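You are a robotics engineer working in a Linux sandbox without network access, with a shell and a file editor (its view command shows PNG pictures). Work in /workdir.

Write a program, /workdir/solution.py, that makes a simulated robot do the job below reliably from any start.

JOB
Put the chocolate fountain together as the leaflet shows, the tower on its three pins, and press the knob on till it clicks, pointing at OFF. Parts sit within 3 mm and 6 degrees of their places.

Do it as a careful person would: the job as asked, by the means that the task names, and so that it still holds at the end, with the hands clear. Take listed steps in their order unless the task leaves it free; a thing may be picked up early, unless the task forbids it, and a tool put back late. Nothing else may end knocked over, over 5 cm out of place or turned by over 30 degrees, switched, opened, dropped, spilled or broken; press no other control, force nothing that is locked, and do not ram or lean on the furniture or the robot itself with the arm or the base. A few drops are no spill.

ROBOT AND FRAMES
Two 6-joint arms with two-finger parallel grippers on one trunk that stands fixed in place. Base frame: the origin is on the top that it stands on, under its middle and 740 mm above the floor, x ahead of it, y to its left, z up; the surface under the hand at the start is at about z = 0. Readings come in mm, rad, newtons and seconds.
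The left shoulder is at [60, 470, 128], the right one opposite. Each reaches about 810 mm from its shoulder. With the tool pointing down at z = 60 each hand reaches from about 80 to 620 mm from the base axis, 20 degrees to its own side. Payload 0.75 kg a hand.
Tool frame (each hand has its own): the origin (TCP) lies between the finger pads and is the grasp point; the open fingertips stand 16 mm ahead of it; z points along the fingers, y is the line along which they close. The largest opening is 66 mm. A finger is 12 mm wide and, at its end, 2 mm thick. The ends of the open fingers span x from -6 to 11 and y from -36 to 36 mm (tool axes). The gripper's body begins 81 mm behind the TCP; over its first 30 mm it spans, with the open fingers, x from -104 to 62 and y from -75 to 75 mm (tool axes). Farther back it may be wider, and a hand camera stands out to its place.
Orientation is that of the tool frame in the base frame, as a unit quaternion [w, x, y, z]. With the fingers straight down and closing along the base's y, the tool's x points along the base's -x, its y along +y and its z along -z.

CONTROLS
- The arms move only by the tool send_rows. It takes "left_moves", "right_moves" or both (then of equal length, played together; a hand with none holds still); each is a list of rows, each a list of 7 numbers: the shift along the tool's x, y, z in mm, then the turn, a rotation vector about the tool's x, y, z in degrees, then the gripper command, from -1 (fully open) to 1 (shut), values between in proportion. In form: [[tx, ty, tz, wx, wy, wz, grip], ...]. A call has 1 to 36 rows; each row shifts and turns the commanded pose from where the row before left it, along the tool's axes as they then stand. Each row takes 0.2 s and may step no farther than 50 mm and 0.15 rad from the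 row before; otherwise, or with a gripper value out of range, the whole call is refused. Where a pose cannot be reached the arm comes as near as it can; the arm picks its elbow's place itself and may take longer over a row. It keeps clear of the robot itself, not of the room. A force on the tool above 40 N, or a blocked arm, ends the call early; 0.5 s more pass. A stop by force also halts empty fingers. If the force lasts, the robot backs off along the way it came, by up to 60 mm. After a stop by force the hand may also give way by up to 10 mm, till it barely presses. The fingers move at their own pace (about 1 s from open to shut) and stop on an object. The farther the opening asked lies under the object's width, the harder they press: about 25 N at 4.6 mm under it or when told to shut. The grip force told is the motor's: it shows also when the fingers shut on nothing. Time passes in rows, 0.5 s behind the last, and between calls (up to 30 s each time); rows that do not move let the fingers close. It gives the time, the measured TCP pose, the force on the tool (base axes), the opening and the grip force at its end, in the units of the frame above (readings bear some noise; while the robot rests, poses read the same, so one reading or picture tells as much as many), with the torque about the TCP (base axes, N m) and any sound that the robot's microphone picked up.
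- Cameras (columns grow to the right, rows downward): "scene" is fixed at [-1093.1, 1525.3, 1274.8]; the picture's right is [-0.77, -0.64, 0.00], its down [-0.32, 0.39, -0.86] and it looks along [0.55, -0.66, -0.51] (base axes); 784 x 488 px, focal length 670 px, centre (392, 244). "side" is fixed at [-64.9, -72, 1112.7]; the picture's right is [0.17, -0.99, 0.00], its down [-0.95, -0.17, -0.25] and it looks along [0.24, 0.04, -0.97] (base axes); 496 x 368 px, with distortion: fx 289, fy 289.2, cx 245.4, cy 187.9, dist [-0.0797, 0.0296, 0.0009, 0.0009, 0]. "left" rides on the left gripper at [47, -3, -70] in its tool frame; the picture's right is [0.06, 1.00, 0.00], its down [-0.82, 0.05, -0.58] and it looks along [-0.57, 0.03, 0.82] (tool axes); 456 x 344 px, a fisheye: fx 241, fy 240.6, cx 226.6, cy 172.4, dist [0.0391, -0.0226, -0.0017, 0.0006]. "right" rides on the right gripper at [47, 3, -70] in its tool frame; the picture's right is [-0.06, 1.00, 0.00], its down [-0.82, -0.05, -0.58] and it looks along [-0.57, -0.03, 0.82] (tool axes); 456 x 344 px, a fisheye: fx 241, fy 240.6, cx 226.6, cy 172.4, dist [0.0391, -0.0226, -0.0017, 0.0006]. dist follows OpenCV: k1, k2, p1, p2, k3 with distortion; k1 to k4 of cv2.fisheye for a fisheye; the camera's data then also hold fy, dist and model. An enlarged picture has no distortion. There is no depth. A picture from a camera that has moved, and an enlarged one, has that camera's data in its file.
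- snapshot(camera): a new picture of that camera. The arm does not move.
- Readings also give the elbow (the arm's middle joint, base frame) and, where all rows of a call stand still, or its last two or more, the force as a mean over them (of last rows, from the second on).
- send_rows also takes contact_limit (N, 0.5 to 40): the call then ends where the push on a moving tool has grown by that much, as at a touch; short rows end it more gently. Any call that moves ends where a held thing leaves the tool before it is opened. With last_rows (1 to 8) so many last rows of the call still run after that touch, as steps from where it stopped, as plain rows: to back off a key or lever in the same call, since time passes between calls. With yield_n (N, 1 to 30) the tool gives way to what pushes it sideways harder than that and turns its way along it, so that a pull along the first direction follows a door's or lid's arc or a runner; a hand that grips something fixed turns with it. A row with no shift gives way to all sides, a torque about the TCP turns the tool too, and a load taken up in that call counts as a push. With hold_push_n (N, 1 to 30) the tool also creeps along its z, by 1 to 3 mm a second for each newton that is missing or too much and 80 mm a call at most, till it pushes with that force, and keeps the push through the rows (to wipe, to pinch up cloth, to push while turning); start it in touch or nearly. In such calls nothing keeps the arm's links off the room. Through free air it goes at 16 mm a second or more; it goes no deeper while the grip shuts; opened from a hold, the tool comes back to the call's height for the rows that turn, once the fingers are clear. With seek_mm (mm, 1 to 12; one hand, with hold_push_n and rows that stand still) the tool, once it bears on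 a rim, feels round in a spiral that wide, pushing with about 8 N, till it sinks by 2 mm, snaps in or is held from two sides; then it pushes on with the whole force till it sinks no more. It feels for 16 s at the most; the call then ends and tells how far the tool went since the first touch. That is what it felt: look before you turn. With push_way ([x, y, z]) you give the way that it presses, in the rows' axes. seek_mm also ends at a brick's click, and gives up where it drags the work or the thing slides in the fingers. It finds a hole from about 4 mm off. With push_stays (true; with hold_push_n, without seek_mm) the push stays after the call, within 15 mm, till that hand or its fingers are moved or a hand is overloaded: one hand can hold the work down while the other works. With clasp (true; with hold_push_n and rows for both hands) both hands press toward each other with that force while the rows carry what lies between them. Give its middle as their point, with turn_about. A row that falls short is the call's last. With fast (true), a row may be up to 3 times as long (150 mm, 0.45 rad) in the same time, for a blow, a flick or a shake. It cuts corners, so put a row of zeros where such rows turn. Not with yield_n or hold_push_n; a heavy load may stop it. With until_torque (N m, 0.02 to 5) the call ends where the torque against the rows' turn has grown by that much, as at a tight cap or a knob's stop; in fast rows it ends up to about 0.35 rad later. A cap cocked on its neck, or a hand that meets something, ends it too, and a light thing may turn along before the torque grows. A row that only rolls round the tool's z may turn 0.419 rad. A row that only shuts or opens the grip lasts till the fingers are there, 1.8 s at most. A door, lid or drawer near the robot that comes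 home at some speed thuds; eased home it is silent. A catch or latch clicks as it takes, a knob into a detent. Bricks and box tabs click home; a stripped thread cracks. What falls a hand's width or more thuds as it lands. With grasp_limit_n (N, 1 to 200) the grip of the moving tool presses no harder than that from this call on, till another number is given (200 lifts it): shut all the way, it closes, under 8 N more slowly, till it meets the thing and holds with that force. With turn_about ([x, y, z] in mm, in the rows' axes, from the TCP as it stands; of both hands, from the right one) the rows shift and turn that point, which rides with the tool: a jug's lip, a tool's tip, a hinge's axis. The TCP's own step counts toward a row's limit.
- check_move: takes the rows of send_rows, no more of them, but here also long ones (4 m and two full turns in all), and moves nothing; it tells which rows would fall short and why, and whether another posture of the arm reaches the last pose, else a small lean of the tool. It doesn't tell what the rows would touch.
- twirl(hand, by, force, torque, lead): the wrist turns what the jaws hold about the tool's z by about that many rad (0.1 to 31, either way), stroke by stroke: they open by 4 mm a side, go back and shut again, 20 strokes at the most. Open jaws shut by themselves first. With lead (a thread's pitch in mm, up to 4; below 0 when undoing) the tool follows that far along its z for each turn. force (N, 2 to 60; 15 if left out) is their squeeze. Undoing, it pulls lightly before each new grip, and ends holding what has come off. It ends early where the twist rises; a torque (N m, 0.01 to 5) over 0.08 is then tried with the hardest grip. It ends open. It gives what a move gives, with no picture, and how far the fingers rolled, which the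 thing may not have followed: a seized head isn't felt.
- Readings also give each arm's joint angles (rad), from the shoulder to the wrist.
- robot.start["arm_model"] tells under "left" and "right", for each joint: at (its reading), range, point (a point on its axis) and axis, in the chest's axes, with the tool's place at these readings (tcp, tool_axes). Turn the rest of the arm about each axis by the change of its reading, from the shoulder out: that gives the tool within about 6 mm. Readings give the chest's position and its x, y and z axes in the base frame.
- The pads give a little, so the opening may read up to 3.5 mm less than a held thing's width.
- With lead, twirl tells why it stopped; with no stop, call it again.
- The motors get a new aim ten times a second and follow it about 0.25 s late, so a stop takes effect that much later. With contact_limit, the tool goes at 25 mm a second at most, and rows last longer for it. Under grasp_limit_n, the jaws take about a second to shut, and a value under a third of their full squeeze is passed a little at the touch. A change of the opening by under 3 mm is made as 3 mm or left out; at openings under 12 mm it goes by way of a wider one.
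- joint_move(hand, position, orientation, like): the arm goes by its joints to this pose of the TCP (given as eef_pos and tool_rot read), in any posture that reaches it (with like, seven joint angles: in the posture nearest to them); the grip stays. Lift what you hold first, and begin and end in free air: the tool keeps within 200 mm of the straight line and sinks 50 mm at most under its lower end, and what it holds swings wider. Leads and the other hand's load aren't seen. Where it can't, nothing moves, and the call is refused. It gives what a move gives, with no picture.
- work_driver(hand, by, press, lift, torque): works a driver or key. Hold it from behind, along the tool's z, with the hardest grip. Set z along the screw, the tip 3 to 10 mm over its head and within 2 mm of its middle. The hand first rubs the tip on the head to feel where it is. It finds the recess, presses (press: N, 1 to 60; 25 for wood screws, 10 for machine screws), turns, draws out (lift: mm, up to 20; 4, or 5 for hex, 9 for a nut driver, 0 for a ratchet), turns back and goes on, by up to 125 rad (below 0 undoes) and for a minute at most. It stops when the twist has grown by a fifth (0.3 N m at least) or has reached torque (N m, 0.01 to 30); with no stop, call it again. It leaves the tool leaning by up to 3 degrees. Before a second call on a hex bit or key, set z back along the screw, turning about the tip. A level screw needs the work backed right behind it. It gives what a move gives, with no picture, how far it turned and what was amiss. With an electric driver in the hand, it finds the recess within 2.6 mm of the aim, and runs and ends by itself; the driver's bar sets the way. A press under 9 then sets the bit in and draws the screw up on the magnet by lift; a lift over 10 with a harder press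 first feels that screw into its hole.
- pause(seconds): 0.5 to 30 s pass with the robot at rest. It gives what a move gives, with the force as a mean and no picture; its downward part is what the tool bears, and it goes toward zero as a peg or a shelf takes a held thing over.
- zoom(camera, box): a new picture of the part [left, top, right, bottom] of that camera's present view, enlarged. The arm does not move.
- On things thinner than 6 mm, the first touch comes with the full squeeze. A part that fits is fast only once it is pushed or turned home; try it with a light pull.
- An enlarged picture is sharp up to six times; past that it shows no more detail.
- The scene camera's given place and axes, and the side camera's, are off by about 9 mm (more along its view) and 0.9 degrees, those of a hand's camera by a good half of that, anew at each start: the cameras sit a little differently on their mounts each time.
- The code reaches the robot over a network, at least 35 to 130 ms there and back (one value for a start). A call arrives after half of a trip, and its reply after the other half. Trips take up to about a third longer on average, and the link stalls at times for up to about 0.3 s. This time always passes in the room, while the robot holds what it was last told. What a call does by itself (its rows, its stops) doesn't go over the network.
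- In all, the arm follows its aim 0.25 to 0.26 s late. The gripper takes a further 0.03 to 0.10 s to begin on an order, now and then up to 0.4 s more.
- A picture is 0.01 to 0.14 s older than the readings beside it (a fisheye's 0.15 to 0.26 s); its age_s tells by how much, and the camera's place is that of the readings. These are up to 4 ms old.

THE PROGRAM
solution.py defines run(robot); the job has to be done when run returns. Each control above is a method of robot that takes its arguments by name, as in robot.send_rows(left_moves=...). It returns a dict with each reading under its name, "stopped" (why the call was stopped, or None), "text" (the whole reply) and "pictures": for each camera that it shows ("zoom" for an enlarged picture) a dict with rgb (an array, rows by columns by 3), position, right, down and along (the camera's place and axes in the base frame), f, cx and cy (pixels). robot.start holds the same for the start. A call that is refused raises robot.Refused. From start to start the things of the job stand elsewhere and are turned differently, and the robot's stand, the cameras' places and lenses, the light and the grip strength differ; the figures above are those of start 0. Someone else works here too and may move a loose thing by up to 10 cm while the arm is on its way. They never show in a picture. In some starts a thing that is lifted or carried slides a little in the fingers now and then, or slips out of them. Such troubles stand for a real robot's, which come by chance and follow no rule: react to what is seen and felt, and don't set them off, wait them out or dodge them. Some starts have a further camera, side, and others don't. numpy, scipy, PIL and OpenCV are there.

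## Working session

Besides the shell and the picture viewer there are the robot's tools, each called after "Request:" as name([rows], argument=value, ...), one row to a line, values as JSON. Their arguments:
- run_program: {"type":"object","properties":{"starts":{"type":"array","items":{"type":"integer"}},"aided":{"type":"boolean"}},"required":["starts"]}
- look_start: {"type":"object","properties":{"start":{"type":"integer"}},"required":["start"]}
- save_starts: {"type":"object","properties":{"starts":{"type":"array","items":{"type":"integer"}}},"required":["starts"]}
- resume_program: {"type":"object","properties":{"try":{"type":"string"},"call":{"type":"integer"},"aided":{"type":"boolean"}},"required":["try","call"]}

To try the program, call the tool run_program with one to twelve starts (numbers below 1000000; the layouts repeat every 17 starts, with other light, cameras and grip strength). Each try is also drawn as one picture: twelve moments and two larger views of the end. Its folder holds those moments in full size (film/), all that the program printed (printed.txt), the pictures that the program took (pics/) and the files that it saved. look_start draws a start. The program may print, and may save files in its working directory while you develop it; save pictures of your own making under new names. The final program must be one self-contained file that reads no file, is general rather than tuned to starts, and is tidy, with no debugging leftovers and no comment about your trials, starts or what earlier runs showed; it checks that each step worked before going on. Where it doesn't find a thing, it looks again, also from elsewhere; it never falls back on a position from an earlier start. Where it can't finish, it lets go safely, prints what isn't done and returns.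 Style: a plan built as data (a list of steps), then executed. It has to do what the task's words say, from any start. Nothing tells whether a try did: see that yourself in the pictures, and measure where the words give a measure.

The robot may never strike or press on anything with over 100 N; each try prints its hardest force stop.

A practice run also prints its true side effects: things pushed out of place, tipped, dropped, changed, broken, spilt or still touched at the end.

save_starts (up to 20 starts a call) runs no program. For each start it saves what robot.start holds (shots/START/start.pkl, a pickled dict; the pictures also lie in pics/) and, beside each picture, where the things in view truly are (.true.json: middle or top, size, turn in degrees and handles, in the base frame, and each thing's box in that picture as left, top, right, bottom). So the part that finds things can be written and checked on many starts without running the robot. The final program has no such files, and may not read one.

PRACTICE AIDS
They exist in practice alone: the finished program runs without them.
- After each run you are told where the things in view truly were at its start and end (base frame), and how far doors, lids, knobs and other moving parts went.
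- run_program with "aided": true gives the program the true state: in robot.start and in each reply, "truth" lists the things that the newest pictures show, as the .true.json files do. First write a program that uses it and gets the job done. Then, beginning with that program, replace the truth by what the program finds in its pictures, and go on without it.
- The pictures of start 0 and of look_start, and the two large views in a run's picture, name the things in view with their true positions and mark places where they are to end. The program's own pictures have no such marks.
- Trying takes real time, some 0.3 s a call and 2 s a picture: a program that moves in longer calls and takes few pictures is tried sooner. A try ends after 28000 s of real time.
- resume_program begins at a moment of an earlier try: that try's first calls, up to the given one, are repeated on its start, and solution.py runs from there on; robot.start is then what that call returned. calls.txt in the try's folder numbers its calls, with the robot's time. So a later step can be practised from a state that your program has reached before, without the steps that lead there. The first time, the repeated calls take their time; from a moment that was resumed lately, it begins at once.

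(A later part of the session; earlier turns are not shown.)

```bash
cd /workdir; cat src/n_worker.py
```

```text
# ----------------------------------------------------------------------------------------------
# Doing the job
# ----------------------------------------------------------------------------------------------

SURVEY = {"right": [(260, -90), (400, -130), (260, -320), (100, -200)], "left": [(380, 150), (480, 330), (280, 420), (150, 220)]}
FAR_PLACES = {"right": [(520, -250), (400, -500), (100, -520), (-50, -200)], "left": [(600, 200), (600, 520), (350, 620), (20, 200)]}
SURVEY_ORDER = ["basin", "tower", "base", "leaflet", "large tier", "middle tier", "small tier", "crown", "auger", "knob"]
VIEWS = {"auger": ((55, 45, 65), (240, 280)), "tower": ((35, 45, 25), (260, 300)), "base": ((35, 45, 25), (300, 340)),
         "flat": ((25, 35, 15, 45), (230, 270)), "seated": ((60, 50, 70, 40), (240, 280, 330, 390)),
         "table": ((20, 10, 30, 40, 50), (430, 380, 480))}     # slants in degrees, and distances
IN_HAND = spread_of([0.8, 0.8, 0.8], [1.0, 1.0, 1.5])
LET_GO = spread_of(1.5, [1.5, 1.5, 4])
SEATED = spread_of([0.7, 0.7, 0.3], [0.4, 0.4, 60])
ROUNDS = 8


class Worker:
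    def __init__(self, robot):
        self.robot, self.world = robot, World()
        self.arms = Arms(robot, self.world)
        self.eyes = Eyes(robot, self.world, self.arms)
        self.unsure = {"base", *FOLD}       # the parts that need a close look before they are used
        self.grasp = None                   # that of the hand which is at a part or holds it
        self.tries_with_grasp = 0

    # Going and looking

    def room(self, side, **options):
        return Room(self.world, side, self.arms.gap(side), **options)

    def go(self, side, joints, pace=35):
        self.arms.regain_aim(side)
        if np.abs(joints - self.world.joints[side]).max() > 0.03:
            self.arms.swing(side, self.room(side).route(joints), pace)

    def free_hands(self, point):
        """The empty hands, the nearer to a point first."""
        free = [side for side in SIDES if side not in (self.world.parent.get(name) for name in HOLDS)]
        return sorted(free, key=lambda side: norm(self.world.pose(side + " shoulder")[:2, 3] - point[:2]))

    def look_down(self, side, point):
        """A picture of the table around a point, in a list that is empty if there is no place to take it from."""
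        self.go(OTHER[side], HOME if self.world.surveyed else self.world.joints[OTHER[side]])
        for joints in islice(self.room(side).viewpoints(np.array([*point[:2], 0.0]), *VIEWS["table"], 260), 1):
            self.go(side, joints)
            return [self.eyes.shoot(side)]
        return []

    def survey(self):
        shots = []
        for side in SIDES:
            self.arms.regain_aim(side)
        for side, points in SURVEY.items():
            own = [shot for point in points for shot in self.look_down(side, point)]
            self.eyes.find_fingers(self.eyes.shoot(side))
            self.go(side, HOME)
            shots += own
        missing = [name for name in SURVEY_ORDER if not self.eyes.spot(shots, name)]
        log("missing", missing)
        for name in missing:
            self.search(name, earlier_shots=shots)
            self.unsure.add(name)
        self.world.surveyed = True

    def examine(self, name):
        """Takes close looks at a part where it is thought to be; tells whether it is there."""
        middle, radius = bounds(name)
        target = apply(self.world.pose(name), middle)
        kind = "seated" if self.world.parent[name] else name if name in VIEWS else "flat"
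        bearing, looks = None, 0
        for side in self.free_hands(target) * 2:
            view = next(self.room(side, other_postures=[HOME]).viewpoints(target, *VIEWS[kind], radius + 25, bearing), None)
            if view is not None and looks < 2:
                self.go(OTHER[side], HOME)
                self.go(side, view)
                bearing, looks = heading(target - self.world.pose(side + " camera")[:3, 3]), looks + 1
                if self.eyes.recognise(name, side):
                    self.unsure.discard(name)
                    return True
        return False

    def search(self, name, first_places=(), earlier_shots=()):
        """Looks all over the table for a thing, and closely wherever it seems to be, at ever fainter signs."""
        places = [(side, place) for place in first_places for side in self.free_hands(place)]
        places += [(side, point) for points in (FAR_PLACES, SURVEY) for side in self.free_hands(UP) for point in points[side]]
        shots, ruled_out = list(earlier_shots), []
        for side, point in places:
            shots += self.look_down(side, point)
            if shots and self.eyes.spot(shots, name, GOOD_SCORE * 0.98 ** len(shots), ruled_out):
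                if not self.world.surveyed or self.examine(name):
                    return
                ruled_out.append(self.world.pose(name)[:3, 3])
        raise Trouble(f"the {name} is not to be found")

    def find(self, name):
        if name in self.unsure and not self.examine(name):
            self.search(name, [self.world.pose(name)[:3, 3]])

    def forget(self, name):
        """Has a part looked at anew, its turn included."""
        self.unsure.add(name)
        self.eyes.keyed.discard(name)

    def off_seat(self, step):
        """A part's shift (mm), lean and turn (degrees) from the nearest of its seats."""
        pose = inv(frame(step.seat)) @ self.world.pose(step.part, step.onto)
        turn = 0 if step.turns == ANY else abs(wrap(yaw_of(pose), 2 * np.pi / step.turns))
        return pose[:3, 3], np.degrees(lean_of(pose)), np.degrees(turn)

    def seated(self, step):
        shift, lean, turn = self.off_seat(step)
        if step.clicks:
            return self.arms.clicked and self.world.parent[step.part] == step.onto and turn < 3.8
        return self.world.parent[step.part] == step.onto and norm(shift) < 2.8 and lean < 4 and turn < 5.5

    # Taking a part

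    def sight(self, name, side):
        if not self.eyes.measure(name, side, [self.eyes.portrait(side, name)]):
            self.unsure.add(name)
            raise Trouble(f"the {name} is not where it was")

    def grip(self, name, grasp):
        side = grasp.side

        def tool():
            return self.world.pose(name) @ grasp.pose

        away = behind if self.world.parent[name] else hover
        self.go(OTHER[side], HOME)
        self.go(side, self.world.joints_for(side, away(tool())))
        self.arms.open_to(side, grasp.opening)
        self.sight(name, side)
        self.grasp, self.tries_with_grasp = grasp, 0
        self.arms.glide(side, tool() + 0.35 * (away(tool()) - tool()))
        self.sight(name, side)
        self.arms.glide(side, tool(), 4)
        self.arms.trim(side, tool(), PAD, 0.7, 3)
        self.sight(name, side)
        self.arms.trim(side, tool(), PAD, 1.2, 2)
        self.arms.set_grip(side, SHUT)
        log("gap", name, self.arms.gap(side), grasp.width)
        if not -4.5 < self.arms.gap(side) - grasp.width < 2:
            raise Trouble(f"the fingers missed the {name}")
        self.world.hang(name, side)
        self.world.loosen(name, IN_HAND)

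    def lift(self, step):
        """Raises the held part till it is free of the fountain or well over the table."""
        side, shift = self.grasp.side, self.off_seat(step)[0]
        if not self.fast(step):
            rise = step.height - shift[2] if norm(shift[:2]) < 30 else min(LIFT, LIFT + 15 - self.world.pose(step.part)[2, 3])
            self.arms.glide(side, shifted(self.world.pose(side), max(rise, 0) * UP), 5)
        self.eyes.track(step.part, side, self.eyes.portrait(side, step.part))

    def fast(self, step):
        """Whether the part has clicked home; from then on it can only be turned."""
        return step.clicks and self.arms.clicked

    # Setting it down

    def set_down(self, step, move):
        name, side, other = step.part, move.grasp.side, OTHER[move.grasp.side]
        height, gates = (step.height, step.gates) if move.onto else (LIFT, ())
        marks = [move.onto] + [each.part for each in PLAN[:PLAN.index(step)] if each.onto == move.onto == "tower"][-1:]
        sides = [side]

        def tool_at(height):
            return self.world.pose(move.onto) @ shifted(move.seat, height * UP) @ inv(self.world.local[name])

        def over_seat():
            return (inv(move.seat) @ self.world.pose(name, move.onto))[2, 3]

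        def look():
            seen = self.eyes.watch(name, marks if move.onto else [], sides)
            log("look", seen, six_of(inv(move.seat) @ self.world.pose(name, move.onto)) * ROW_UNITS, self.arms.gap(side))
            return seen

        def pass_gate(gate):
            if not 0 < over_seat() - gate < 15:
                self.arms.glide(side, tool_at(gate + 5))
                look()
            self.arms.trim(side, tool_at(gate + 3), self.world.local[name][:3, 3], 0.5, 5)
            log("at gate", six_of(inv(move.seat) @ self.world.pose(name, move.onto)) * ROW_UNITS)
            for depth in (4, 7):
                if over_seat() > gate - 3:
                    self.arms.glide(side, tool_at(gate - depth), 2, 0)
            look()
            if over_seat() > gate - 2.5:
                self.arms.seek(side, 6, 3)
                look()
                self.arms.regain_aim(side)
            return over_seat() < gate - 2.5

        self.tries_with_grasp += 1
        first = behind(tool_at(0)) if step.clicks and move.onto else tool_at(height)
        if norm(self.arms.miss(side, first, PAD)) > 20:
            self.go(other, HOME)
            self.go(side, self.world.joints_for(side, first), 25)
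        if move.onto and self.post_watcher(other, step, [self.world.joints_for(side, tool) for tool in (first, tool_at(0))]):
            sides.append(other)
        if not look() and move.onto:
            self.unsure.add(move.onto)
            raise Trouble(f"the {name} and the {move.onto} are not seen together")
        for gate in gates:
            if over_seat() > gate - 2.5 and not any(pass_gate(gate) for _ in range(2)):
                raise Trouble(f"the {name} does not go down")
        for depth in (0.5, 3):
            if over_seat() > 1:
                self.arms.glide(side, tool_at(-depth), 4, 0)
        look()
        if step.clicks and move.onto:
            self.press(side)
        elif over_seat() > 2:
            self.arms.push(side, 5)
            look()
            if over_seat() > 2.5:
                raise Trouble(f"the {name} does not go home")
        self.let_go(name, move.onto)
        if not look():
            self.unsure.add(name)

    def post_watcher(self, side, step, working_postures):
        """Brings the free hand's camera to where it sees the seat from the side."""
        target = apply(self.world.pose(step.onto), np.add(step.seat, (step.gates[-1] + 10) * UP))
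        bearing = heading(links(working_postures[-1])[2][:3, 2])
        view = next(self.room(side, other_postures=working_postures).viewpoints(target, *VIEWS["seated"], 100, bearing), None)
        if view is not None:
            self.go(side, view)
        return view is not None

    def press(self, side):
        for force in (17, 21, 25, 29):
            if not self.arms.clicked:
                self.arms.push(side, force)
        if not self.arms.clicked:
            raise Trouble("the knob does not click")

    def turn_home(self, step):
        """Turns the gripped knob about its shaft till it points at OFF."""
        name, side = step.part, self.grasp.side
        for _ in range(3):
            self.eyes.watch(name, [step.onto], [side])
            pose, error = self.world.pose(name), yaw_of(self.world.pose(name, step.onto))
            log("turning", np.degrees(error))
            if abs(error) > rad(1):
                self.arms.glide(side, pose @ upright(0 * UP, -error) @ inv(self.world.local[name]), 4, 0)
        self.let_go(name, step.onto)
        self.unsure.add(name)

    def let_go(self, name, onto):
        side = self.grasp.side
        self.arms.regain_aim(side)
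        self.world.hang(name, onto)
        self.world.loosen(name, LET_GO)
        self.leave(behind if onto else hover)

    def leave(self, away):
        side = self.grasp.side
        self.arms.open_to(side, self.grasp.opening)
        self.grasp = None
        self.arms.glide(side, away(self.world.pose(side)))

    # Steps, and trouble on the way

    def back_off(self, step):
        """Brings the working hand clear after trouble. A part that it still holds stays in it."""
        if self.grasp is None:
            return
        name, side = step.part, self.grasp.side
        self.arms.take(self.robot.pause(seconds=1))
        self.arms.regain_aim(side)
        if self.world.parent[name] != side:
            self.unsure.add(name)
            self.leave(hover)
        elif self.arms.gap(side) > self.grasp.width / 2:
            self.lift(step)
        else:
            log("LOST", name, self.world.pose(name)[:3, 3], self.arms.gap(side))
            shift = self.off_seat(step)[0]
            onto, place = (step.onto, step.seat) if norm(shift[:2]) < 15 else (None, self.world.pose(name)[:3, 3] * [1, 1, 0])
            self.world.put(name, onto, upright(place), spread_of([8, 8, 4], [4, 4, 0.1]))
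            self.forget(name)
            self.leave(hover)

    def advance(self, step):
        """One move of a part toward its seat; tells whether it was there already."""
        name = step.part
        self.find(step.onto)
        self.find(name)
        if self.seated(step):
            self.world.learn(name, step.onto, upright(step.seat, yaw_of(self.world.local[name])), inv(SEATED))
            return True
        stuck = bool(self.grasp) and self.tries_with_grasp > 1
        move = Chooser(self.world, step, self.grasp).choose(by_table=stuck)
        log("move", name, move.grasp.side, move.cost, move.onto, move.seat[:3, 3], (self.world.pose(name) @ move.grasp.pose)[:3, 2])
        if self.grasp is None:
            self.grip(name, move.grasp)
            self.lift(step)
        if self.fast(step):
            self.turn_home(step)
        else:
            self.set_down(step, move)
        if stuck and not move.onto:
            self.forget(name)
        return False

    def carry_out(self, step):
        troubled = False
        for _ in range(ROUNDS):
            try:
                if troubled:
                    self.back_off(step)
                    troubled = False
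                if self.advance(step):
                    return
            except (Trouble, self.robot.Refused) as trouble:
                print(f"{step.part}: {trouble}")
                log("TROUBLE", trouble)
                troubled = True
        raise Trouble(f"the {step.part} does not come to its place")

    def inspect(self):
        """A last look at the whole fountain; tells the steps that have come undone."""
        for step in PLAN:
            self.world.loosen(step.part, spread_of(1, 1))
        target = apply(self.world.pose("base"), (-30, 0, 130))
        for side in self.free_hands(target):
            view = next(self.room(side).viewpoints(target, (60, 50, 70, 40), (330, 380, 430), 170, 0.0), None)
            if view is not None:
                self.go(side, view)
                picture = self.eyes.close_up(side, target, 150)
                for name in ("base", *(step.part for step in PLAN)):
                    self.eyes.measure(name, side, [picture])
                break
        log("inspect", [np.hstack(self.off_seat(step)).round(1).tolist() for step in PLAN])
        return [step for step in PLAN if not self.seated(step)]

    def retire(self, to_do):
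        """Sets down what is still held and brings both hands clear."""
        for step in to_do[:1] * 2:
            with suppress(Trouble, self.robot.Refused):
                self.back_off(step)
                if self.grasp:
                    self.set_down(step, Chooser(self.world, step, self.grasp).set_aside())
        for side in SIDES * 2:
            with suppress(Trouble, self.robot.Refused):
                self.go(side, HOME)
```

Request:
run_program(starts=[310,314,316,320])

```text
start 310: the program ran to its end; ended at 908 s after 439 calls; force stops 0; side effects: none; picture: runs/031_start310/film.png
truly, at the start (base frame, mm): fountain basin middle [281.0, 432.0, 17.0], turned -32.0 degrees; fountain auger middle [577.0, 205.0, 92.0], turned -92.0 degrees; fountain tower middle [674.0, 425.0, 83.0], turned -24.0 degrees; large fountain tier middle [305.0, -65.0, 19.0], turned -7.0 degrees; middle fountain tier middle [456.0, -13.0, 17.0], turned 86.0 degrees; small fountain tier middle [343.0, -207.0, 15.0], turned 37.0 degrees; fountain crown middle [492.0, -182.0, 14.0], turned -151.0 degrees; fountain knob middle [579.0, 322.0, 9.0], turned 177.0 degrees; fountain base middle [373.0, 150.0, 45.0], turned -90.0 degrees; auger stand middle [577.0, 205.0, 13.0], turned -92.0 degrees; leaflet middle [662.0, -108.0, 133.0], turned -87.0 degrees
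truly, at the end (base frame, mm): fountain basin middle [410.0, 150.0, 79.0], turned -90.0 degrees; fountain auger middle [410.0, 150.0, 152.0], turned -90.0 degrees; fountain tower middle [410.0, 151.0, 157.0], turned -90.0 degrees; large fountain tier middle [410.0, 151.0, 131.0], turned 16.0 degrees; middle fountain tier middle [410.0, 151.0, 171.0], turned 39.0 degrees; small fountain tier middle [410.0, 151.0, 207.0], turned 45.0 degrees; fountain crown middle [410.0, 151.0, 242.0], turned -102.0 degrees; fountain knob middle [298.0, 150.0, 39.0], turned -90.0 degrees
middle tier: the middle tier is not where it was
small tier: the left arm stopped short: stopped in row 11 (left hand): the held thing left the tool; the commanded pose is now the measured one

start 314: the program ran to its end; ended at 811 s after 409 calls; force stops 0; side effects: none; picture: runs/031_start314/film.png
truly, at the start (base frame, mm): fountain basin middle [297.0, 272.0, 17.0], turned -6.0 degrees; fountain auger middle [454.0, 179.0, 92.0], turned -90.0 degrees; fountain tower middle [584.0, 180.0, 83.0], turned -122.0 degrees; large fountain tier middle [246.0, -159.0, 19.0], turned -12.0 degrees; middle fountain tier middle [395.0, -212.0, 17.0], turned -98.0 degrees; small fountain tier middle [136.0, -335.0, 15.0], turned 138.0 degrees; fountain crown middle [451.0, -333.0, 14.0], turned -25.0 degrees; fountain knob middle [108.0, 145.0, 9.0], turned -96.0 degrees; fountain base middle [323.0, 0.0, 45.0], turned -90.0 degrees; auger stand middle [454.0, 179.0, 13.0], turned -90.0 degrees; leaflet middle [622.0, -271.0, 133.0], turned -94.0 degrees
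truly, at the end (base frame, mm): fountain basin middle [361.0, 0.0, 79.0], turned 30.0 degrees; fountain auger middle [360.0, 0.0, 152.0], turned -90.0 degrees; fountain tower middle [361.0, 0.0, 157.0], turned 149.0 degrees; large fountain tier middle [361.0, 0.0, 131.0], turned -36.0 degrees; middle fountain tier middle [361.0, 0.0, 171.0], turned -112.0 degrees; small fountain tier middle [361.0, 0.0, 207.0], turned -8.0 degrees; fountain crown middle [361.0, 1.0, 242.0], turned -26.0 degrees; fountain knob middle [248.0, 0.0, 39.0], turned -90.0 degrees

start 316: the program ran to its end; ended at 692 s after 361 calls; force stops 0; side effects: none; picture: runs/031_start316/film.png
truly, at the start (base frame, mm): fountain basin middle [253.0, 362.0, 17.0], turned -90.0 degrees; fountain auger middle [427.0, 292.0, 92.0], turned -80.0 degrees; fountain tower middle [426.0, 461.0, 83.0], turned -135.0 degrees; large fountain tier middle [173.0, -22.0, 19.0], turned 25.0 degrees; middle fountain tier middle [478.0, 127.0, 17.0], turned -11.0 degrees; small fountain tier middle [152.0, -226.0, 15.0], turned -14.0 degrees; fountain crown middle [286.0, -219.0, 14.0], turned 146.0 degrees; fountain knob middle [124.0, 320.0, 9.0], turned 69.0 degrees; leaflet middle [572.0, -200.0, 133.0], turned -87.0 degrees; auger stand middle [427.0, 292.0, 13.0], turned -80.0 degrees; fountain base middle [273.0, 150.0, 45.0], turned -90.0 degrees
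truly, at the end (base frame, mm): fountain basin middle [310.0, 149.0, 79.0], turned -90.0 degrees; fountain auger middle [310.0, 150.0, 152.0], turned -89.0 degrees; fountain tower middle [311.0, 149.0, 157.0], turned 150.0 degrees; large fountain tier middle [311.0, 149.0, 131.0], turned 105.0 degrees; middle fountain tier middle [310.0, 149.0, 171.0], turned 19.0 degrees; small fountain tier middle [311.0, 150.0, 207.0], turned -84.0 degrees; fountain crown middle [310.0, 150.0, 242.0], turned 96.0 degrees; fountain knob middle [198.0, 150.0, 39.0], turned -90.0 degrees

start 320: the program ran to its end; ended at 785 s after 410 calls; force stops 0; side effects: none; picture: runs/031_start320/film.png
truly, at the start (base frame, mm): fountain basin middle [361.0, 516.0, 17.0], turned -109.0 degrees; fountain auger middle [547.0, 203.0, 92.0], turned -72.0 degrees; fountain tower middle [379.0, 312.0, 83.0], turned -9.0 degrees; large fountain tier middle [130.0, 76.0, 19.0], turned -92.0 degrees; middle fountain tier middle [470.0, -84.0, 17.0], turned 83.0 degrees; small fountain tier middle [191.0, -173.0, 15.0], turned 48.0 degrees; fountain crown middle [474.0, -211.0, 14.0], turned 14.0 degrees; fountain knob middle [231.0, 180.0, 9.0], turned -179.0 degrees; fountain base middle [373.0, 150.0, 45.0], turned -90.0 degrees; auger stand middle [547.0, 203.0, 13.0], turned -72.0 degrees; leaflet middle [665.0, -156.0, 133.0], turned -91.0 degrees
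truly, at the end (base frame, mm): fountain basin middle [410.0, 149.0, 79.0], turned 149.0 degrees; fountain auger middle [410.0, 150.0, 152.0], turned -90.0 degrees; fountain tower middle [411.0, 149.0, 157.0], turned 29.0 degrees; large fountain tier middle [411.0, 149.0, 131.0], turned -12.0 degrees; middle fountain tier middle [411.0, 148.0, 171.0], turned 83.0 degrees; small fountain tier middle [411.0, 149.0, 207.0], turned 108.0 degrees; fountain crown middle [411.0, 148.0, 242.0], turned 63.0 degrees; fountain knob middle [298.0, 150.0, 39.0], turned -90.0 degrees
```

```bash
cd /workdir; for s in 310 314 316 320; do echo == $s; grep -E "roll|turn |SWINGS|TROUBLE|LOST|missing|inspect" runs/031_start$s/log.txt | cut -c1-220; done
```

```text
== 310
22 missing []
27 turn basin left [0.02 0.01 0.02 0.12 0.58 0.58 0.58 0.58 0.19 0.14 0.02 0.02] 235 0.57 58.51 #3
69 turn auger left [0.7  0.55 0.53 0.48 0.48 0.48 0.47 0.51 0.48 0.43 0.48 0.41 0.4  0.3  0.33 0.31 0.27 0.33 0.41 0.34 0.33 0.35 0.42 0.45 0.43 0.49 0.52 0.57 0.56 0.52 0.5  0.5  0.48 0.52 0.54 0.7 ] 242 0.70 -2.46 #29
103 turn tower left [0.   0.07 0.11 0.11 0.13 0.13 0.   0.7  0.   0.06 0.08 0.07] 31 0.69 66.06 #52
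119 roll tower left [0. 0. 0. 0. 0. 0. 0.] 0 -0.00 0.00
121 roll tower right [0. 0. 0. 0. 0. 0. 0.] 0 -0.00 0.00
129 roll tower left [0. 0. 0. 0. 0. 0. 0.] 0 -0.00 0.00
131 roll tower right [0. 0. 0. 0. 0. 0. 0.] 0 -0.00 -0.00
134 roll tower left [0. 0. 0. 0. 0. 0. 0.] 0 -0.00 -0.00
136 roll tower right [0.05 0.87 0.17 0.88 0.88 0.47 0.2 ] 40 0.87 -0.46 #70
144 roll tower left [0. 0. 0. 0. 0. 0. 0.] 0 -0.00 -0.00
146 roll tower right [0.06 0.86 0.17 0.86 0.86 0.5  0.15] 40 0.86 0.12 #75
149 roll tower left [0. 0. 0. 0. 0. 0. 0.] 0 -0.00 0.00
151 roll tower right [0.12 0.14 0.   0.76 0.67 0.28 0.  ] 30 0.76 0.19 #80
155 roll tower left [0. 0. 0. 0. 0. 0. 0.] 0 -0.00 0.00
157 roll tower right [0.11 0.34 0.79 0.79 0.3  0.   0.  ] 29 0.78 0.47 #85
208 TROUBLE the middle tier is not where it was
287 TROUBLE the left arm stopped short: stopped in row 11 (left hand): the held thing left the tool; the commanded pose is now the measured one
289 LOST small tier [ 355.89 -182.65   96.56] 0.00
390 turn knob left [0.02 0.03 0.03 0.07 0.05 0.08 0.06 0.05 0.07 0.08 0.08 0.07 0.06 0.08 0.09 0.   0.07 0.1  0.08 0.11 0.1  0.08 0.09 0.15 0.8  0.89 0.95 0.96 0.94 0.28 0.13 0.1  0.03 0.09 0.09 0.06] 25 0.96 -92.68 #251
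409 roll knob left [0.2  0.27 0.91 0.93 0.91 0.33 0.23] 22 0.92 0.06 #259
411 roll knob right [0. 0. 0. 0. 0. 0. 0.] 0 -0.00 0.00
414 roll knob left [0.33 0.3  0.9  0.91 0.89 0.32 0.28] 22 0.91 -0.18 #264
416 roll knob right [0. 0. 0. 0. 0. 0. 0.] 0 -0.00 0.00
420 roll knob left [0.35 0.3  0.9  0.91 0.89 0.35 0.25] 22 0.91 -0.19 #269
422 roll knob right [0. 0. 0. 0. 0. 0. 0.] 0 -0.00 0.00
425 roll knob left [0.19 0.23 0.9  0.91 0.88 0.28 0.25] 22 0.91 -0.33 #274
427 roll knob right [0. 0. 0. 0. 0. 0. 0.] 0 -0.00 -0.00
432 roll knob left [0.15 0.3  0.91 0.93 0.91 0.86 0.11] 23 0.93 -0.43 #279
434 roll knob right [0.   0.47 0.78 0.8  0.79 0.71 0.42] 25 0.80 1.08 #282
437 inspect [[0.6, 0.4, -0.1, 0.8, 0.0], [0.4, -0.0, 0.4, 0.4, 0.8], [0.3, -0.4, -0.2, 0.5, 0.1], [0.0, 0.0, -0.3, 0.2, 0.0], [0.2, 0.6, -0.0, 0.3, 0.0], [0.1, 0.2, 0.0, 0.1, 0.0], [-0.2, 0.2, -0.4, 0.6, 0.0], [0.0, -0.2
== 314
22 missing ['crown']
31 turn basin left [0.1  0.01 0.02 0.01 0.03 0.1  0.35 0.62 0.62 0.62 0.63 0.1 ] 236 0.62 83.96 #3
74 turn auger left [0.8  0.8  0.57 0.53 0.52 0.53 0.5  0.56 0.58 0.46 0.55 0.47 0.49 0.41 0.36 0.28 0.34 0.33 0.39 0.32 0.34 0.32 0.34 0.34 0.43 0.53 0.56 0.51 0.55 0.52 0.52 0.52 0.5  0.49 0.55 0.8 ] 239 0.80 -1.22 #29
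121 turn tower left [0.08 0.14 0.09 0.12 0.15 0.   0.08 0.65 0.86 0.86 0.   0.  ] 32 0.86 87.14 #60
137 roll tower left [0.   0.   0.04 0.57 0.   0.   0.  ] 6 0.15 3.97 #68
139 roll tower right [0. 0. 0. 0. 0. 0. 0.] 0 -0.00 -0.00
147 roll tower left [0.   0.   0.32 0.56 0.   0.   0.  ] 6 0.15 3.68 #73
149 roll tower right [0. 0. 0. 0. 0. 0. 0.] 0 -0.00 -0.00
152 roll tower left [0.   0.   0.07 0.66 0.   0.   0.  ] 6 0.18 3.54 #78
154 roll tower right [0.23 0.86 0.   0.86 0.71 0.16 0.19] 42 0.85 1.76 #81
163 roll tower left [0. 0. 0. 0. 0. 0. 0.] 0 -0.00 -0.00
165 roll tower right [0.26 0.85 0.85 0.83 0.57 0.28 0.  ] 40 0.84 0.12 #86
168 roll tower left [0. 0. 0. 0. 0. 0. 0.] 0 -0.00 -0.00
170 roll tower right [0.21 0.24 0.   0.69 0.26 0.4  0.  ] 28 0.68 -0.16 #91
174 roll tower left [0. 0. 0. 0. 0. 0. 0.] 0 -0.00 0.00
176 roll tower right [0.25 0.26 0.78 0.78 0.4  0.29 0.26] 28 0.77 1.85 #96
338 turn knob left [0.95 0.9  0.34 0.19 0.16 0.08 0.08 0.1  0.08 0.07 0.09 0.08 0.07 0.06 0.07 0.02 0.04 0.07 0.06 0.06 0.07 0.03 0.05 0.08 0.05 0.06 0.06 0.07 0.07 0.07 0.06 0.08 0.11 0.88 0.94 0.97] 25 0.96 -7.10 #239
353 roll knob left [0.38 0.76 0.85 0.88 0.85 0.77 0.34] 22 0.88 0.58 #246
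356 roll knob left [0.38 0.77 0.86 0.88 0.85 0.77 0.35] 22 0.88 0.13 #248
360 roll knob left [0.25 0.84 0.93 0.96 0.94 0.87 0.21] 22 0.96 -0.11 #250
378 roll knob left [0.18 0.8  0.85 0.88 0.88 0.27 0.74] 22 0.88 0.32 #257
380 roll knob right [0. 0. 0. 0. 0. 0. 0.] 0 -0.00 -0.00
383 roll knob left [0.18 0.27 0.94 0.96 0.93 0.87 0.41] 22 0.96 -0.04 #262
385 roll knob right [0. 0. 0. 0. 0. 0. 0.] 0 -0.00 -0.00
390 roll knob left [0.23 0.9  0.96 0.98 0.96 0.89 0.31] 22 0.98 0.16 #267
392 roll knob right [0. 0. 0. 0. 0. 0. 0.] 0 -0.00 0.00
395 roll knob left [0.2  0.9  0.96 0.98 0.96 0.89 0.39] 22 0.98 0.16 #272
397 roll knob right [0. 0. 0. 0. 0. 0. 0.] 0 -0.00 0.00
402 roll knob left [0.2  0.78 0.88 0.93 0.96 0.94 0.11] 22 0.95 -0.00 #277
404 roll knob right [0.   0.33 0.79 0.8  0.79 0.71 0.42] 25 0.79 1.27 #280
406 inspect [[1.0, -0.5, 0.5, 0.5, 0.5], [0.0, 0.4, 0.1, 0.3, 0.3], [0.3, -0.4, -0.1, 1.0, 0.0], [-0.1, 0.4, -0.1, 0.5, 0.0], [0.0, 0.5, -0.2, 0.4, 0.0], [-0.0, 0.1, 0.0, 0.5, 0.0], [-0.1, 0.8, -0.3, 0.5, 0.0], [-0.0, -0
== 316
22 missing []
27 turn basin left [0.65 0.65 0.65 0.22 0.09 0.08 0.09 0.09 0.07 0.18 0.23 0.65] 236 0.65 0.33 #3
68 turn auger left [0.75 0.73 0.73 0.59 0.5  0.48 0.52 0.51 0.5  0.59 0.61 0.56 0.45 0.38 0.4  0.33 0.33 0.32 0.32 0.34 0.37 0.37 0.35 0.39 0.37 0.37 0.49 0.51 0.51 0.57 0.51 0.51 0.48 0.54 0.55 0.56] 240 0.74 10.03 #29
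101 turn tower left [0.   0.   0.   0.23 0.26 0.17 0.72 0.72 0.71 0.37 0.71 0.  ] 30 0.71 75.27 #52
116 roll tower left [0. 0. 0. 0. 0. 0. 0.] 0 -0.00 -0.00
118 roll tower right [0. 0. 0. 0. 0. 0. 0.] 0 -0.00 0.00
126 roll tower left [0. 0. 0. 0. 0. 0. 0.] 0 -0.00 -0.00
128 roll tower right [0. 0. 0. 0. 0. 0. 0.] 0 -0.00 -0.00
131 roll tower left [0. 0. 0. 0. 0. 0. 0.] 0 -0.00 -0.00
133 roll tower right [0.31 0.14 0.27 0.9  0.24 0.17 0.24] 41 0.90 -0.19 #70
141 roll tower left [0. 0. 0. 0. 0. 0. 0.] 0 -0.00 0.00
143 roll tower right [0.19 0.2  0.9  0.9  0.16 0.24 0.23] 41 0.90 0.07 #75
146 roll tower left [0. 0. 0. 0. 0. 0. 0.] 0 -0.00 -0.00
148 roll tower right [0.   0.75 0.76 0.77 0.35 0.2  0.23] 28 0.77 -0.18 #80
152 roll tower left [0.36 0.36 0.   0.   0.   0.   0.  ] 7 0.06 -13.49 #83
154 roll tower right [0.11 0.78 0.22 0.79 0.25 0.16 0.18] 28 0.78 1.26 #86
316 turn knob left [0.09 0.09 0.11 0.12 0.12 0.11 0.09 0.15 0.15 0.14 0.12 0.14 0.17 0.3  0.86 0.92 0.94 0.93 0.23 0.16 0.16 0.15 0.14 0.08 0.04 0.07 0.08 0.06 0.11 0.12 0.11 0.09 0.09 0.12 0.09 0.09] 25 0.94 158.76 #228
331 roll knob left [0.4  0.29 0.96 0.98 0.96 0.9  0.4 ] 21 0.98 0.25 #236
333 roll knob right [0.27 0.   0.   0.   0.   0.   0.  ] 0 -0.00 0.00
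336 roll knob left [0.37 0.89 0.95 0.97 0.95 0.89 0.24] 21 0.97 0.53 #241
338 roll knob right [0. 0. 0. 0. 0. 0. 0.] 0 -0.00 -0.00
343 roll knob left [0.37 0.32 0.97 0.98 0.95 0.89 0.23] 21 0.98 0.32 #246
345 roll knob right [0. 0. 0. 0. 0. 0. 0.] 0 -0.00 0.00
348 roll knob left [0.43 0.91 0.97 0.99 0.96 0.9  0.27] 21 0.99 0.27 #251
350 roll knob right [0. 0. 0. 0. 0. 0. 0.] 0 -0.00 -0.00
355 roll knob left [0.22 0.86 0.93 0.97 0.96 0.24 0.23] 22 0.96 -0.57 #256
357 roll knob right [0.49 0.71 0.75 0.79 0.72 0.63 0.51] 25 0.79 -0.08 #259
359 inspect [[0.7, 0.1, 0.0, 0.5, 0.2], [0.2, -0.2, -0.0, 0.4, 0.9], [0.3, -0.9, -0.2, 0.3, 0.5], [0.0, -0.1, -0.2, 0.1, 0.0], [-0.3, -0.0, 0.0, 0.1, 0.0], [0.3, 0.3, -0.2, 0.5, 0.0], [-1.0, -0.1, -0.4, 0.5, 0.0], [-0.1,
== 320
22 missing []
27 turn basin left [0.62 0.18 0.09 0.07 0.07 0.08 0.07 0.15 0.16 0.61 0.61 0.61] 234 0.61 101.50 #3
69 turn auger left [0.52 0.74 0.74 0.72 0.54 0.53 0.52 0.48 0.49 0.56 0.56 0.49 0.58 0.4  0.39 0.4  0.44 0.35 0.36 0.34 0.38 0.32 0.33 0.36 0.36 0.36 0.38 0.45 0.53 0.43 0.59 0.58 0.53 0.55 0.52 0.54] 240 0.74 18.06 #29
109 turn tower left [0.31 0.24 0.21 0.31 0.23 0.32 0.   0.26 0.82 0.82 0.   0.19] 32 0.82 80.90 #56
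127 roll tower left [0. 0. 0. 0. 0. 0. 0.] 0 -0.00 -0.00
129 roll tower right [0. 0. 0. 0. 0. 0. 0.] 0 -0.00 0.00
138 roll tower left [0. 0. 0. 0. 0. 0. 0.] 0 -0.00 0.00
140 roll tower right [0. 0. 0. 0. 0. 0. 0.] 0 -0.00 -0.00
143 roll tower left [0. 0. 0. 0. 0. 0. 0.] 0 -0.00 -0.00
145 roll tower right [0.11 0.25 0.25 0.89 0.84 0.16 0.23] 42 0.88 1.39 #74
154 roll tower left [0. 0. 0. 0. 0. 0. 0.] 0 -0.00 0.00
156 roll tower right [0.   0.2  0.   0.66 0.66 0.21 0.17] 39 0.66 0.10 #79
160 roll tower left [0. 0. 0. 0. 0. 0. 0.] 0 -0.00 -0.00
162 roll tower right [0.12 0.81 0.21 0.   0.23 0.16 0.15] 26 0.78 0.05 #84
166 roll tower left [0. 0. 0. 0. 0. 0. 0.] 0 -0.00 -0.00
168 roll tower right [0.13 0.8  0.14 0.85 0.   0.2  0.18] 28 0.84 0.22 #89
359 turn knob left [0.07 0.   0.1  0.09 0.11 0.11 0.13 0.12 0.12 0.12 0.13 0.12 0.11 0.12 0.14 0.14 0.   0.   0.14 0.15 0.18 0.18 0.11 0.12 0.22 0.85 0.9  0.93 0.92 0.88 0.13 0.16 0.09 0.09 0.13 0.08] 25 0.93 -88.94 #238
377 roll knob left [0.28 0.35 0.   0.9  0.91 0.32 0.28] 20 0.90 0.51 #246
379 roll knob right [0. 0. 0. 0. 0. 0. 0.] 0 -0.00 -0.00
382 roll knob left [0.25 0.34 0.9  0.94 0.93 0.37 0.28] 20 0.94 -0.02 #251
384 roll knob right [0. 0. 0. 0. 0. 0. 0.] 0 -0.00 -0.00
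390 roll knob left [0.24 0.33 0.89 0.94 0.93 0.4  0.26] 20 0.94 0.20 #256
392 roll knob right [0. 0. 0. 0. 0. 0. 0.] 0 -0.00 -0.00
395 roll knob left [0.33 0.35 0.89 0.94 0.93 0.86 0.26] 20 0.94 0.08 #261
397 roll knob right [0. 0. 0. 0. 0. 0. 0.] 0 -0.00 -0.00
402 roll knob left [0.23 0.35 0.97 0.99 0.96 0.9  0.19] 22 0.99 -0.07 #266
404 roll knob right [0.42 0.75 0.82 0.85 0.8  0.55 0.46] 26 0.85 0.08 #269
407 inspect [[0.3, 0.3, 0.6, 0.8, 0.6], [0.1, 0.2, 0.2, 0.3, 1.0], [0.6, -1.2, 0.2, 0.1, 0.2], [0.2, 0.2, 0.3, 0.5, 0.0], [-0.8, -0.2, 0.0, 0.0, 0.0], [-0.5, -0.6, -0.2, 0.1, 0.0], [-1.0, 0.4, -0.5, 0.7, 0.0], [-0.1, 0.1
```

```bash
cd /workdir; cat src/a_geometry.py src/b_shapes.py src/c_parts.py
```

```text
from collections import namedtuple
from contextlib import suppress
from itertools import islice, product

import cv2
import numpy as np
from scipy.linalg import block_diag
from scipy.sparse.csgraph import dijkstra
from scipy.spatial import ConvexHull
from scipy.spatial.distance import cdist
from scipy.spatial.transform import Rotation

# ----------------------------------------------------------------------------------------------
# Poses: 4 x 4 matrices, millimetres and radians
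# ----------------------------------------------------------------------------------------------

UP = np.array([0.0, 0.0, 1.0])
norm = np.linalg.norm
inv = np.linalg.inv
rad = np.radians


def rot(vector):
    return cv2.Rodrigues(np.asarray(vector, float).reshape(3))[0]


def rotvec(matrix):
    return Rotation.from_matrix(matrix[:3, :3]).as_rotvec()


def rot_x(a):
    c, s = np.cos(a), np.sin(a)
    return np.array([[1, 0, 0], [0, c, -s], [0, s, c]])


def rot_y(a):
    c, s = np.cos(a), np.sin(a)
    return np.array([[c, 0, s], [0, 1, 0], [-s, 0, c]])


def rot_z(a):
    c, s = np.cos(a), np.sin(a)
    return np.array([[c, -s, 0], [s, c, 0], [0, 0, 1]])


def frame(position=(0, 0, 0), axes=np.eye(3)):
    pose = np.eye(4)
    pose[:3, :3] = axes
    pose[:3, 3] = position
    return pose


def upright(position, yaw=0.0):
    return frame(position, rot_z(yaw))


def nudge(six):
    """The pose of a shift and a rotation vector."""
    return frame(six[:3], rot(six[3:]))


def six_of(pose):
    return np.concatenate([pose[:3, 3], rotvec(pose)])


def adjoint(pose):
    """Carries a small shift and turn from a pose's own frame into the outer one."""
    axes = pose[:3, :3]
    return np.block([[axes, np.cross(pose[:3, 3], axes.T).T], [np.zeros((3, 3)), axes]])


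def spread_of(shift, turn):
    """A covariance from standard deviations in mm and degrees, one or three of each."""
    return np.diag(np.concatenate([np.ones(3) * shift, np.ones(3) * rad(turn)]) ** 2)


def apply(pose, points):
    return np.asarray(points, float) @ pose[:3, :3].T + pose[:3, 3]


def shifted(pose, shift):
    return frame(pose[:3, 3] + shift, pose[:3, :3])


def unit(v):
    return v / (norm(v, axis=-1, keepdims=True) + 1e-12)


def wrap(angle, period=2 * np.pi):
    return (angle + period / 2) % period - period / 2


def heading(v):
    return np.arctan2(v[1], v[0])


def yaw_of(pose):
    return np.arctan2(pose[1, 0] - pose[0, 1], pose[0, 0] + pose[1, 1])


def lean_of(pose):
    return np.arccos(np.clip(pose[2, 2], -1, 1))


def polar(radius, angle, z=0.0):
    return np.array([radius * np.cos(angle), radius * np.sin(angle), z])


def around(count):
    return np.arange(count) * 2 * np.pi / count
# ----------------------------------------------------------------------------------------------
# Shapes: each tells its edges as seen from an eye, and which points it hides from that eye
# ----------------------------------------------------------------------------------------------


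class Turned:
    """A solid of revolution. The profile runs counter-clockwise through (radius, height, sharp)."""

    def __init__(self, profile, at=(0, 0, 0)):
        self.at = np.array(at, float)
        self.a = np.array(profile, float)[:, :2]
        self.sharp = np.array(profile)[:, 2]
        self.b = np.roll(self.a, -1, axis=0)
        self.length = norm(self.b - self.a, axis=1)
        self.along = (self.b - self.a) / self.length[:, None]
        self.out = np.column_stack([self.along[:, 1], -self.along[:, 0]])

    def edges(self, eye, step):
        """Points, their tangents and outward directions."""
        eye = eye - self.at
        reach, bearing = np.hypot(eye[0], eye[1]) + 1e-9, heading(eye)
        found = []
        for i, (r, z) in enumerate(self.a):
            before, after = self.out[i - 1], self.out[i]
            if r > 0 and self.sharp[i] >= 0:
                phi = np.linspace(0, 2 * np.pi, max(12, int(2 * np.pi * r / step)), endpoint=False)
                view = np.column_stack([reach * np.cos(phi - bearing) - r, np.full(len(phi), eye[2] - z)])
                front = [view @ n > 0 for n in (before, after)]
                phi = phi[front[0] | front[1] if self.sharp[i] else front[0] ^ front[1]]
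                found.append((np.tile([r, z], (len(phi), 1)), phi, None, unit(before + after)))
            if after[0] > 0.05 and self.sharp[i] >= 0:
                cosine = (r - after[1] * (eye[2] - z) / after[0]) / reach
                count = int(self.length[i] / step + 0.5)
                if abs(cosine) < 1 and count:
                    rz = self.a[i] + np.outer((np.arange(count) + 0.5) / count, self.b[i] - self.a[i])
                    for side in (-1, 1):
                        found.append((rz, np.full(count, bearing + side * np.arccos(cosine)), self.along[i], after))
        points, tangents, outward = [], [], []
        for rz, phi, along, out in found:
            radial = np.column_stack([np.cos(phi), np.sin(phi), 0 * phi])
            points.append(self.at + radial * rz[:, :1] + UP * rz[:, 1:])
            tangents.append(np.cross(UP, radial) if along is None else radial * along[0] + UP * along[1])
            outward.append(radial * out[0] + UP * out[1])
        return np.vstack(points), np.vstack(tangents), np.vstack(outward)

    def hides(self, eye, points):
        p = points - self.at
        d = unit(eye - points)
        far = norm(eye - points, axis=1)[:, None]
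        nr, nz = self.out.T
        level = (self.out * self.a).sum(1)
        rest = level - nz * p[:, 2:]
        qa = nr ** 2 * (d[:, :2] ** 2).sum(1)[:, None] - (nz * d[:, 2:]) ** 2
        qb = nr ** 2 * (d[:, :2] * p[:, :2]).sum(1)[:, None] + rest * nz * d[:, 2:]
        qc = nr ** 2 * (p[:, :2] ** 2).sum(1)[:, None] - rest ** 2
        root = np.sqrt(np.maximum(qb ** 2 - qa * qc, 0))
        qa = np.where(np.abs(qa) < 1e-12, 1e-12, qa)
        hidden = np.zeros(len(points), bool)
        for t in ((-qb - root) / qa, (-qb + root) / qa):
            r = np.hypot(p[:, :1] + t * d[:, :1], p[:, 1:2] + t * d[:, 1:2]) - self.a[:, 0]
            z = p[:, 2:] + t * d[:, 2:] - self.a[:, 1]
            s = r * self.along[:, 0] + z * self.along[:, 1]
            hidden |= ((t > 0.3) & (t < far) & (np.abs(r * nr + z * nz) < 1e-3) & (s >= 0) & (s <= self.length)).any(1)
        return hidden


class Block:
    """The convex hull of some corners; unless it is drawn, it only hides things."""

    def __init__(self, corners, drawn=True):
        self.corners = np.array(corners, float)
        hull = ConvexHull(self.corners)
        self.planes = np.unique(hull.equations.round(5), axis=0)
        self.middle = (self.corners.min(0) + self.corners.max(0)) / 2
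        self.radius = norm(self.corners - self.middle, axis=1).max()
        self.lines = []
        for face, (simplex, neighbours) in enumerate(zip(hull.simplices, hull.neighbors)):
            for k, other in enumerate(neighbours):
                normals = hull.equations[[face, other], :3]
                if drawn and other > face and normals[0] @ normals[1] < 0.999:
                    self.lines.append((*self.corners[np.delete(simplex, k)], normals))

    def edges(self, eye, step):
        found = [np.zeros((0, 9))]
        for a, b, normals in self.lines:
            front = normals @ (eye - a) > 0
            count = int(norm(b - a) / step + 0.5)
            if count and (front.any() if normals[0] @ normals[1] < 0.8 else front[0] != front[1]):
                points = a + np.outer((np.arange(count) + 0.5) / count, b - a)
                found.append(np.hstack([points, np.tile([*unit(b - a), *unit(normals.sum(0))], (count, 1))]))
        return np.hsplit(np.vstack(found), 3)

    def hides(self, eye, points):
        start = points @ self.planes[:, :3].T + self.planes[:, 3]
        rate = (self.planes[:, :3] @ eye + self.planes[:, 3]) - start
        t = -start / np.where(np.abs(rate) < 1e-9, 1e-9, rate)
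        enter = np.where(rate < 0, t, 0).max(1).clip(0, None)
        leave = np.where(rate >= 0, t, 1).min(1).clip(None, 1)
        return leave - enter > 1e-3

    def distance(self, points):
        """At least how far the points lie outside."""
        distance = norm(points - self.middle, axis=1) - self.radius
        near = distance < 100
        distance[near] = np.maximum(distance[near], (points[near] @ self.planes[:, :3].T + self.planes[:, 3]).max(1))
        return distance


class Line:
    """An edge along some points that belongs to no solid; seen only from the side it faces."""

    def __init__(self, points, faces=UP):
        self.points, self.faces = np.array(points, float), np.array(faces, float)

    def edges(self, eye, step):
        run = np.concatenate([[0], np.cumsum(norm(np.diff(self.points, axis=0), axis=1))])
        count = max(int(run[-1] / step), min(8, len(run)))
        at = (np.arange(count) + 0.5) / count * run[-1]
        k = np.searchsorted(run, at) - 1
        tangents = unit(self.points[k + 1] - self.points[k])
        points = self.points[k] + tangents * (at - run[k])[:, None]
        seen = (eye - points) @ self.faces >= 0
        return points[seen], tangents[seen], np.tile(self.faces, (seen.sum(), 1))

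    def hides(self, eye, points):
        return np.zeros(len(points), bool)


class Flight:
    """The auger's thin screw blade, told by its upper outer edge."""

    def __init__(self, radius, pitch, turns, top, end_angle):
        self.radius, self.pitch, self.top, self.end_angle = radius, pitch, top, end_angle
        self.bottom = top - turns * pitch
        rim = np.array([polar(radius, end_angle + (z - top) / pitch * 2 * np.pi, z)
                        for z in np.linspace(self.bottom, top, 36 * turns)])
        self.line = Line(np.vstack([rim, polar(0.45 * radius, end_angle, top)]), UP * 0)

    def edges(self, eye, step):
        points, tangents, _ = self.line.edges(eye, step)
        outward = unit(points * [1, 1, 0])
        far_side = (unit(eye - points) * outward).sum(1) < 0
        lower = np.where(far_side == (eye[2] > points[:, 2]), 0, 1.2)
        return points - np.outer(lower, UP), tangents, 4 * outward

    def hides(self, eye, points):
        d = unit(eye - points)
        slant = (d[:, :2] ** 2).sum(1) + 1e-6
        middle = -(points[:, :2] * d[:, :2]).sum(1) / slant
        half = np.sqrt(np.maximum(middle ** 2 - ((points[:, :2] ** 2).sum(1) - self.radius ** 2) / slant, 0))
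        t = middle[:, None] + half[:, None] * np.linspace(-1, 1, 16)
        p = points[:, None] + t[:, :, None] * d[:, None]
        turns = (p[..., 2] - self.top) / self.pitch - (np.unwrap(np.arctan2(p[..., 1], p[..., 0])) - self.end_angle) / (2 * np.pi)
        inside = (t > 2) & (p[..., 2] > self.bottom) & (p[..., 2] < self.top)
        return ((np.diff(np.floor(turns)) != 0) & inside[:, 1:] & inside[:, :-1]).any(1)


def circle(radius, centre, count=24):
    return np.array([polar(radius, a) for a in np.linspace(0, 2 * np.pi, count + 1)]) + centre


def box(x, y, z):
    return np.array([(a, b, c) for a in x for b in y for c in z], float)


def rounded(x, y, radius, z):
    """The closed outline of a rectangle with round corners."""
    corners = [(x[1] - radius, y[1] - radius), (x[0] + radius, y[1] - radius),
               (x[0] + radius, y[0] + radius), (x[1] - radius, y[0] + radius)]
    points = [polar(radius, (k + i / 4) * np.pi / 2) + (*c, z) for k, c in enumerate(corners) for i in range(5)]
    return np.array(points + points[:1])
# ----------------------------------------------------------------------------------------------
# The fountain's parts and the hand. A part's origin lies on its axis, at its foot.
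# ----------------------------------------------------------------------------------------------

THIRDS = rad([0, 120, 240])
PIN_CIRCLE = 30.8
SHAFT = np.array([-112.1, 0.0, 0.0])


def tier(skirt, collar, height):
    neck = height - 11.5
    return [Turned([(skirt - 4, 0, -1), (skirt, 0.65, 1), (0.67 * skirt + 0.33 * collar, 0.655 * neck, 0), (collar, neck, 1),
                    (collar, height, 1), (collar - 3.73, height, 1), (collar - 3.73, neck - 2, 1)])]


def slab(x, y, radius, bottom, top):
    return Block(np.vstack([rounded(x, y, radius, z) for z in (bottom, top - 0.5)]))


SHAPES = {
    "base": [
        Turned([(0, 6, 0), (70.4, 6, 0), (70.9, 9, 0), (72.1, 18, 0), (68.1, 33, 0), (64.3, 48, 0), (62.7, 54.6, 0),
                (60.7, 57.8, 0), (54.3, 57.8, -1), (54.3, 60.7, 1), (11.85, 60.7, 1), (11.85, 69.75, 1), (9.9, 72, 0),
                (0, 72, 0)]),
        Block(np.vstack([box((-4.47, 4.47), (-4.47, 4.47), (72, 88.7)), box((-3.6, 3.6), (-3.6, 3.6), (90,))])),
        slab((-145.9, -40), (-37.85, 37.85), 11.8, 5.25, 28.2),
        Turned([(0, 29.2, 0), (2.88, 29.2, 0), (2.88, 40.7, 1), (1.95, 41.7, 0), (0, 41.7, 0)], SHAFT)],
    "basin": [
        Turned([(13, 0, 0), (54.2, 0, 1), (86, 33.7, 1), (80.8, 34, 1), (53.3, 4, 1), (13, 4, 1)]),
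        *(Turned([(0, 4, 0), (5.1, 4, 1), (5.1, 12.2, 1), (2.65, 12.2, 0), (2.65, 23.1, 0), (0.5, 25.8, 0), (0, 25.8, 0)],
                 polar(PIN_CIRCLE, a)) for a in THIRDS)],
    "auger": [
        Turned([(0, 0, 0), (10.9, 0, 1), (10.9, 21.3, 1), (4.47, 21.3, 0), (4.47, 155.5, 0), (1.25, 160, 0), (0, 160, 0)]),
        Flight(11, 20.57, 6, 147.3, rad(-90))],
    "tower": [
        Turned([(12.4, 0, 1), (40, 0, 1), (40, 4, 1), (24.25, 4, 0), (24.25, 62.3, 1), (21.3, 62.3, 0), (21.3, 100.2, 1),
                (18.3, 100.2, 0), (18.3, 134.3, 1), (15.35, 134.3, 0), (15.35, 166, 1), (12.4, 166, 1)]),
        *(Line(circle(3.6, polar(PIN_CIRCLE, a, 4))) for a in THIRDS)],
    "large tier": tier(62, 25.5, 38),
    "middle tier": tier(50, 22.5, 34),
    "small tier": tier(39, 19.5, 30),
    "crown": [
        Turned([(16, 0, 0), (19.5, 0, 1), (19.5, 14, 0), (29, 28, 1), (27.1, 28, 1), (11.9, 15.2, 1), (11.9, 12, -1),
                (16, 12, -1)])],
    "knob": [
        Turned([(0, 0, 0), (14.6, 0, 1), (14.95, 13, 0), (14.25, 17, 1), (0, 17, 0)]),
        Line([(-13.8, 1.25, 17.6), (-2, 1.25, 17.6), (-2, -1.25, 17.6), (-13.8, -1.25, 17.6), (-13.8, 1.25, 17.6)])],
}
RIDGES = {"knob": [Line([polar(15.05, a, 1), polar(15.05, a, 13)], polar(1, a)) for a in around(24)]}

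STAND_HEIGHT = 12.0
STAND = slab((-35, 35), (-35, 35), 8.2, -STAND_HEIGHT, 0.4)     # in the frame of the auger on it
BOARD = np.array([(x, y, z) for x, z in ((0, 0), (134, 265)) for y in (-210, 210)], float)
SHAPES["leaflet"] = [Block(np.vstack([BOARD, BOARD + (1, 0, 0)]))]


def drum(*rings):
    return Block([polar(radius * 1.02, a, z) for radius, z in rings for a in around(16)], drawn=False)


BULKS = {   # convex wrappings, for keeping clear
    "base": [drum((72, 0), (72, 20), (62, 61)), drum((12, 61), (12, 72), (6, 90)),
             Block(box((-146, -40), (-38, 38), (0, 29.2)), drawn=False)],
    "basin": [drum((53.4, 0), (70, 17), (86, 34))],
    "stand": [drum((45, 0), (45, 12))],
    "auger": [drum(*((11, z) for z in range(0, 151, 25)), (2, 160))],
    "tower": [drum((40, 0), (40, 4)), drum((24.5, 4), (24.5, 33), (24.5, 62), (21.5, 100), (18.5, 134), (15.4, 166))],
    "large tier": [drum((62, 0), (50, 17.5), (25.5, 27)), drum((25.5, 27), (25.5, 38))],
    "middle tier": [drum((50, 0), (41, 15), (22.5, 23)), drum((22.5, 23), (22.5, 34))],
    "small tier": [drum((39, 0), (32.5, 12), (19.5, 19)), drum((19.5, 19), (19.5, 30))],
    "crown": [drum((19.5, 0), (29, 28))],
    "knob": [drum((14.5, 0), (14.5, 17))],
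    "leaflet": [Block(np.vstack([BOARD, box((193,), (-210, 210), (0, 265))]), drawn=False)],
}
ROBOT_BULKS = [(frame(), drum((60, 0), (60, 110), (35, 250))), (frame((-50, 0, 250)), drum((45, 0), (45, 900)))]
ARM_FOOT = [drum((110, -128), (110, -105)), drum((70, -105), (70, 0))]

TIP = np.array([4.8, 0.0, 16.0])    # between the fingers' ends, in the tool's frame


HAND_SHAPE = [Block(box((-25, 25), (-78, 78), (-125, -76)), drawn=False), Block(box((-40, 66), (-25, 25), (-240, -66)), drawn=False)]


def finger_shape(gap):
    """The fingers in the tool's frame: their wedges are drawn, their roots only hide things."""
    solids = []
    for side in (1, -1):
        def at(*offsets):
            return [side * (gap / 2 + offset) for offset in offsets]
        solids += [
            Block(np.vstack([box((-0.2, 9.8), at(-0.2, 0.8), (16,)), box((-15.6, 17.6), at(4, 20.1), (-26,))])),
            Block(np.vstack([box((-16, 18.3), at(3, 20.5), (-24,)), box((-29, 22), at(4, 24), (-45, -75))]), drawn=False),
            Block(np.vstack([box((18,), at(4, 22), (-32, -75)), box((31,), at(5, 25), (-44, -59))]), drawn=False)]
    return solids
```

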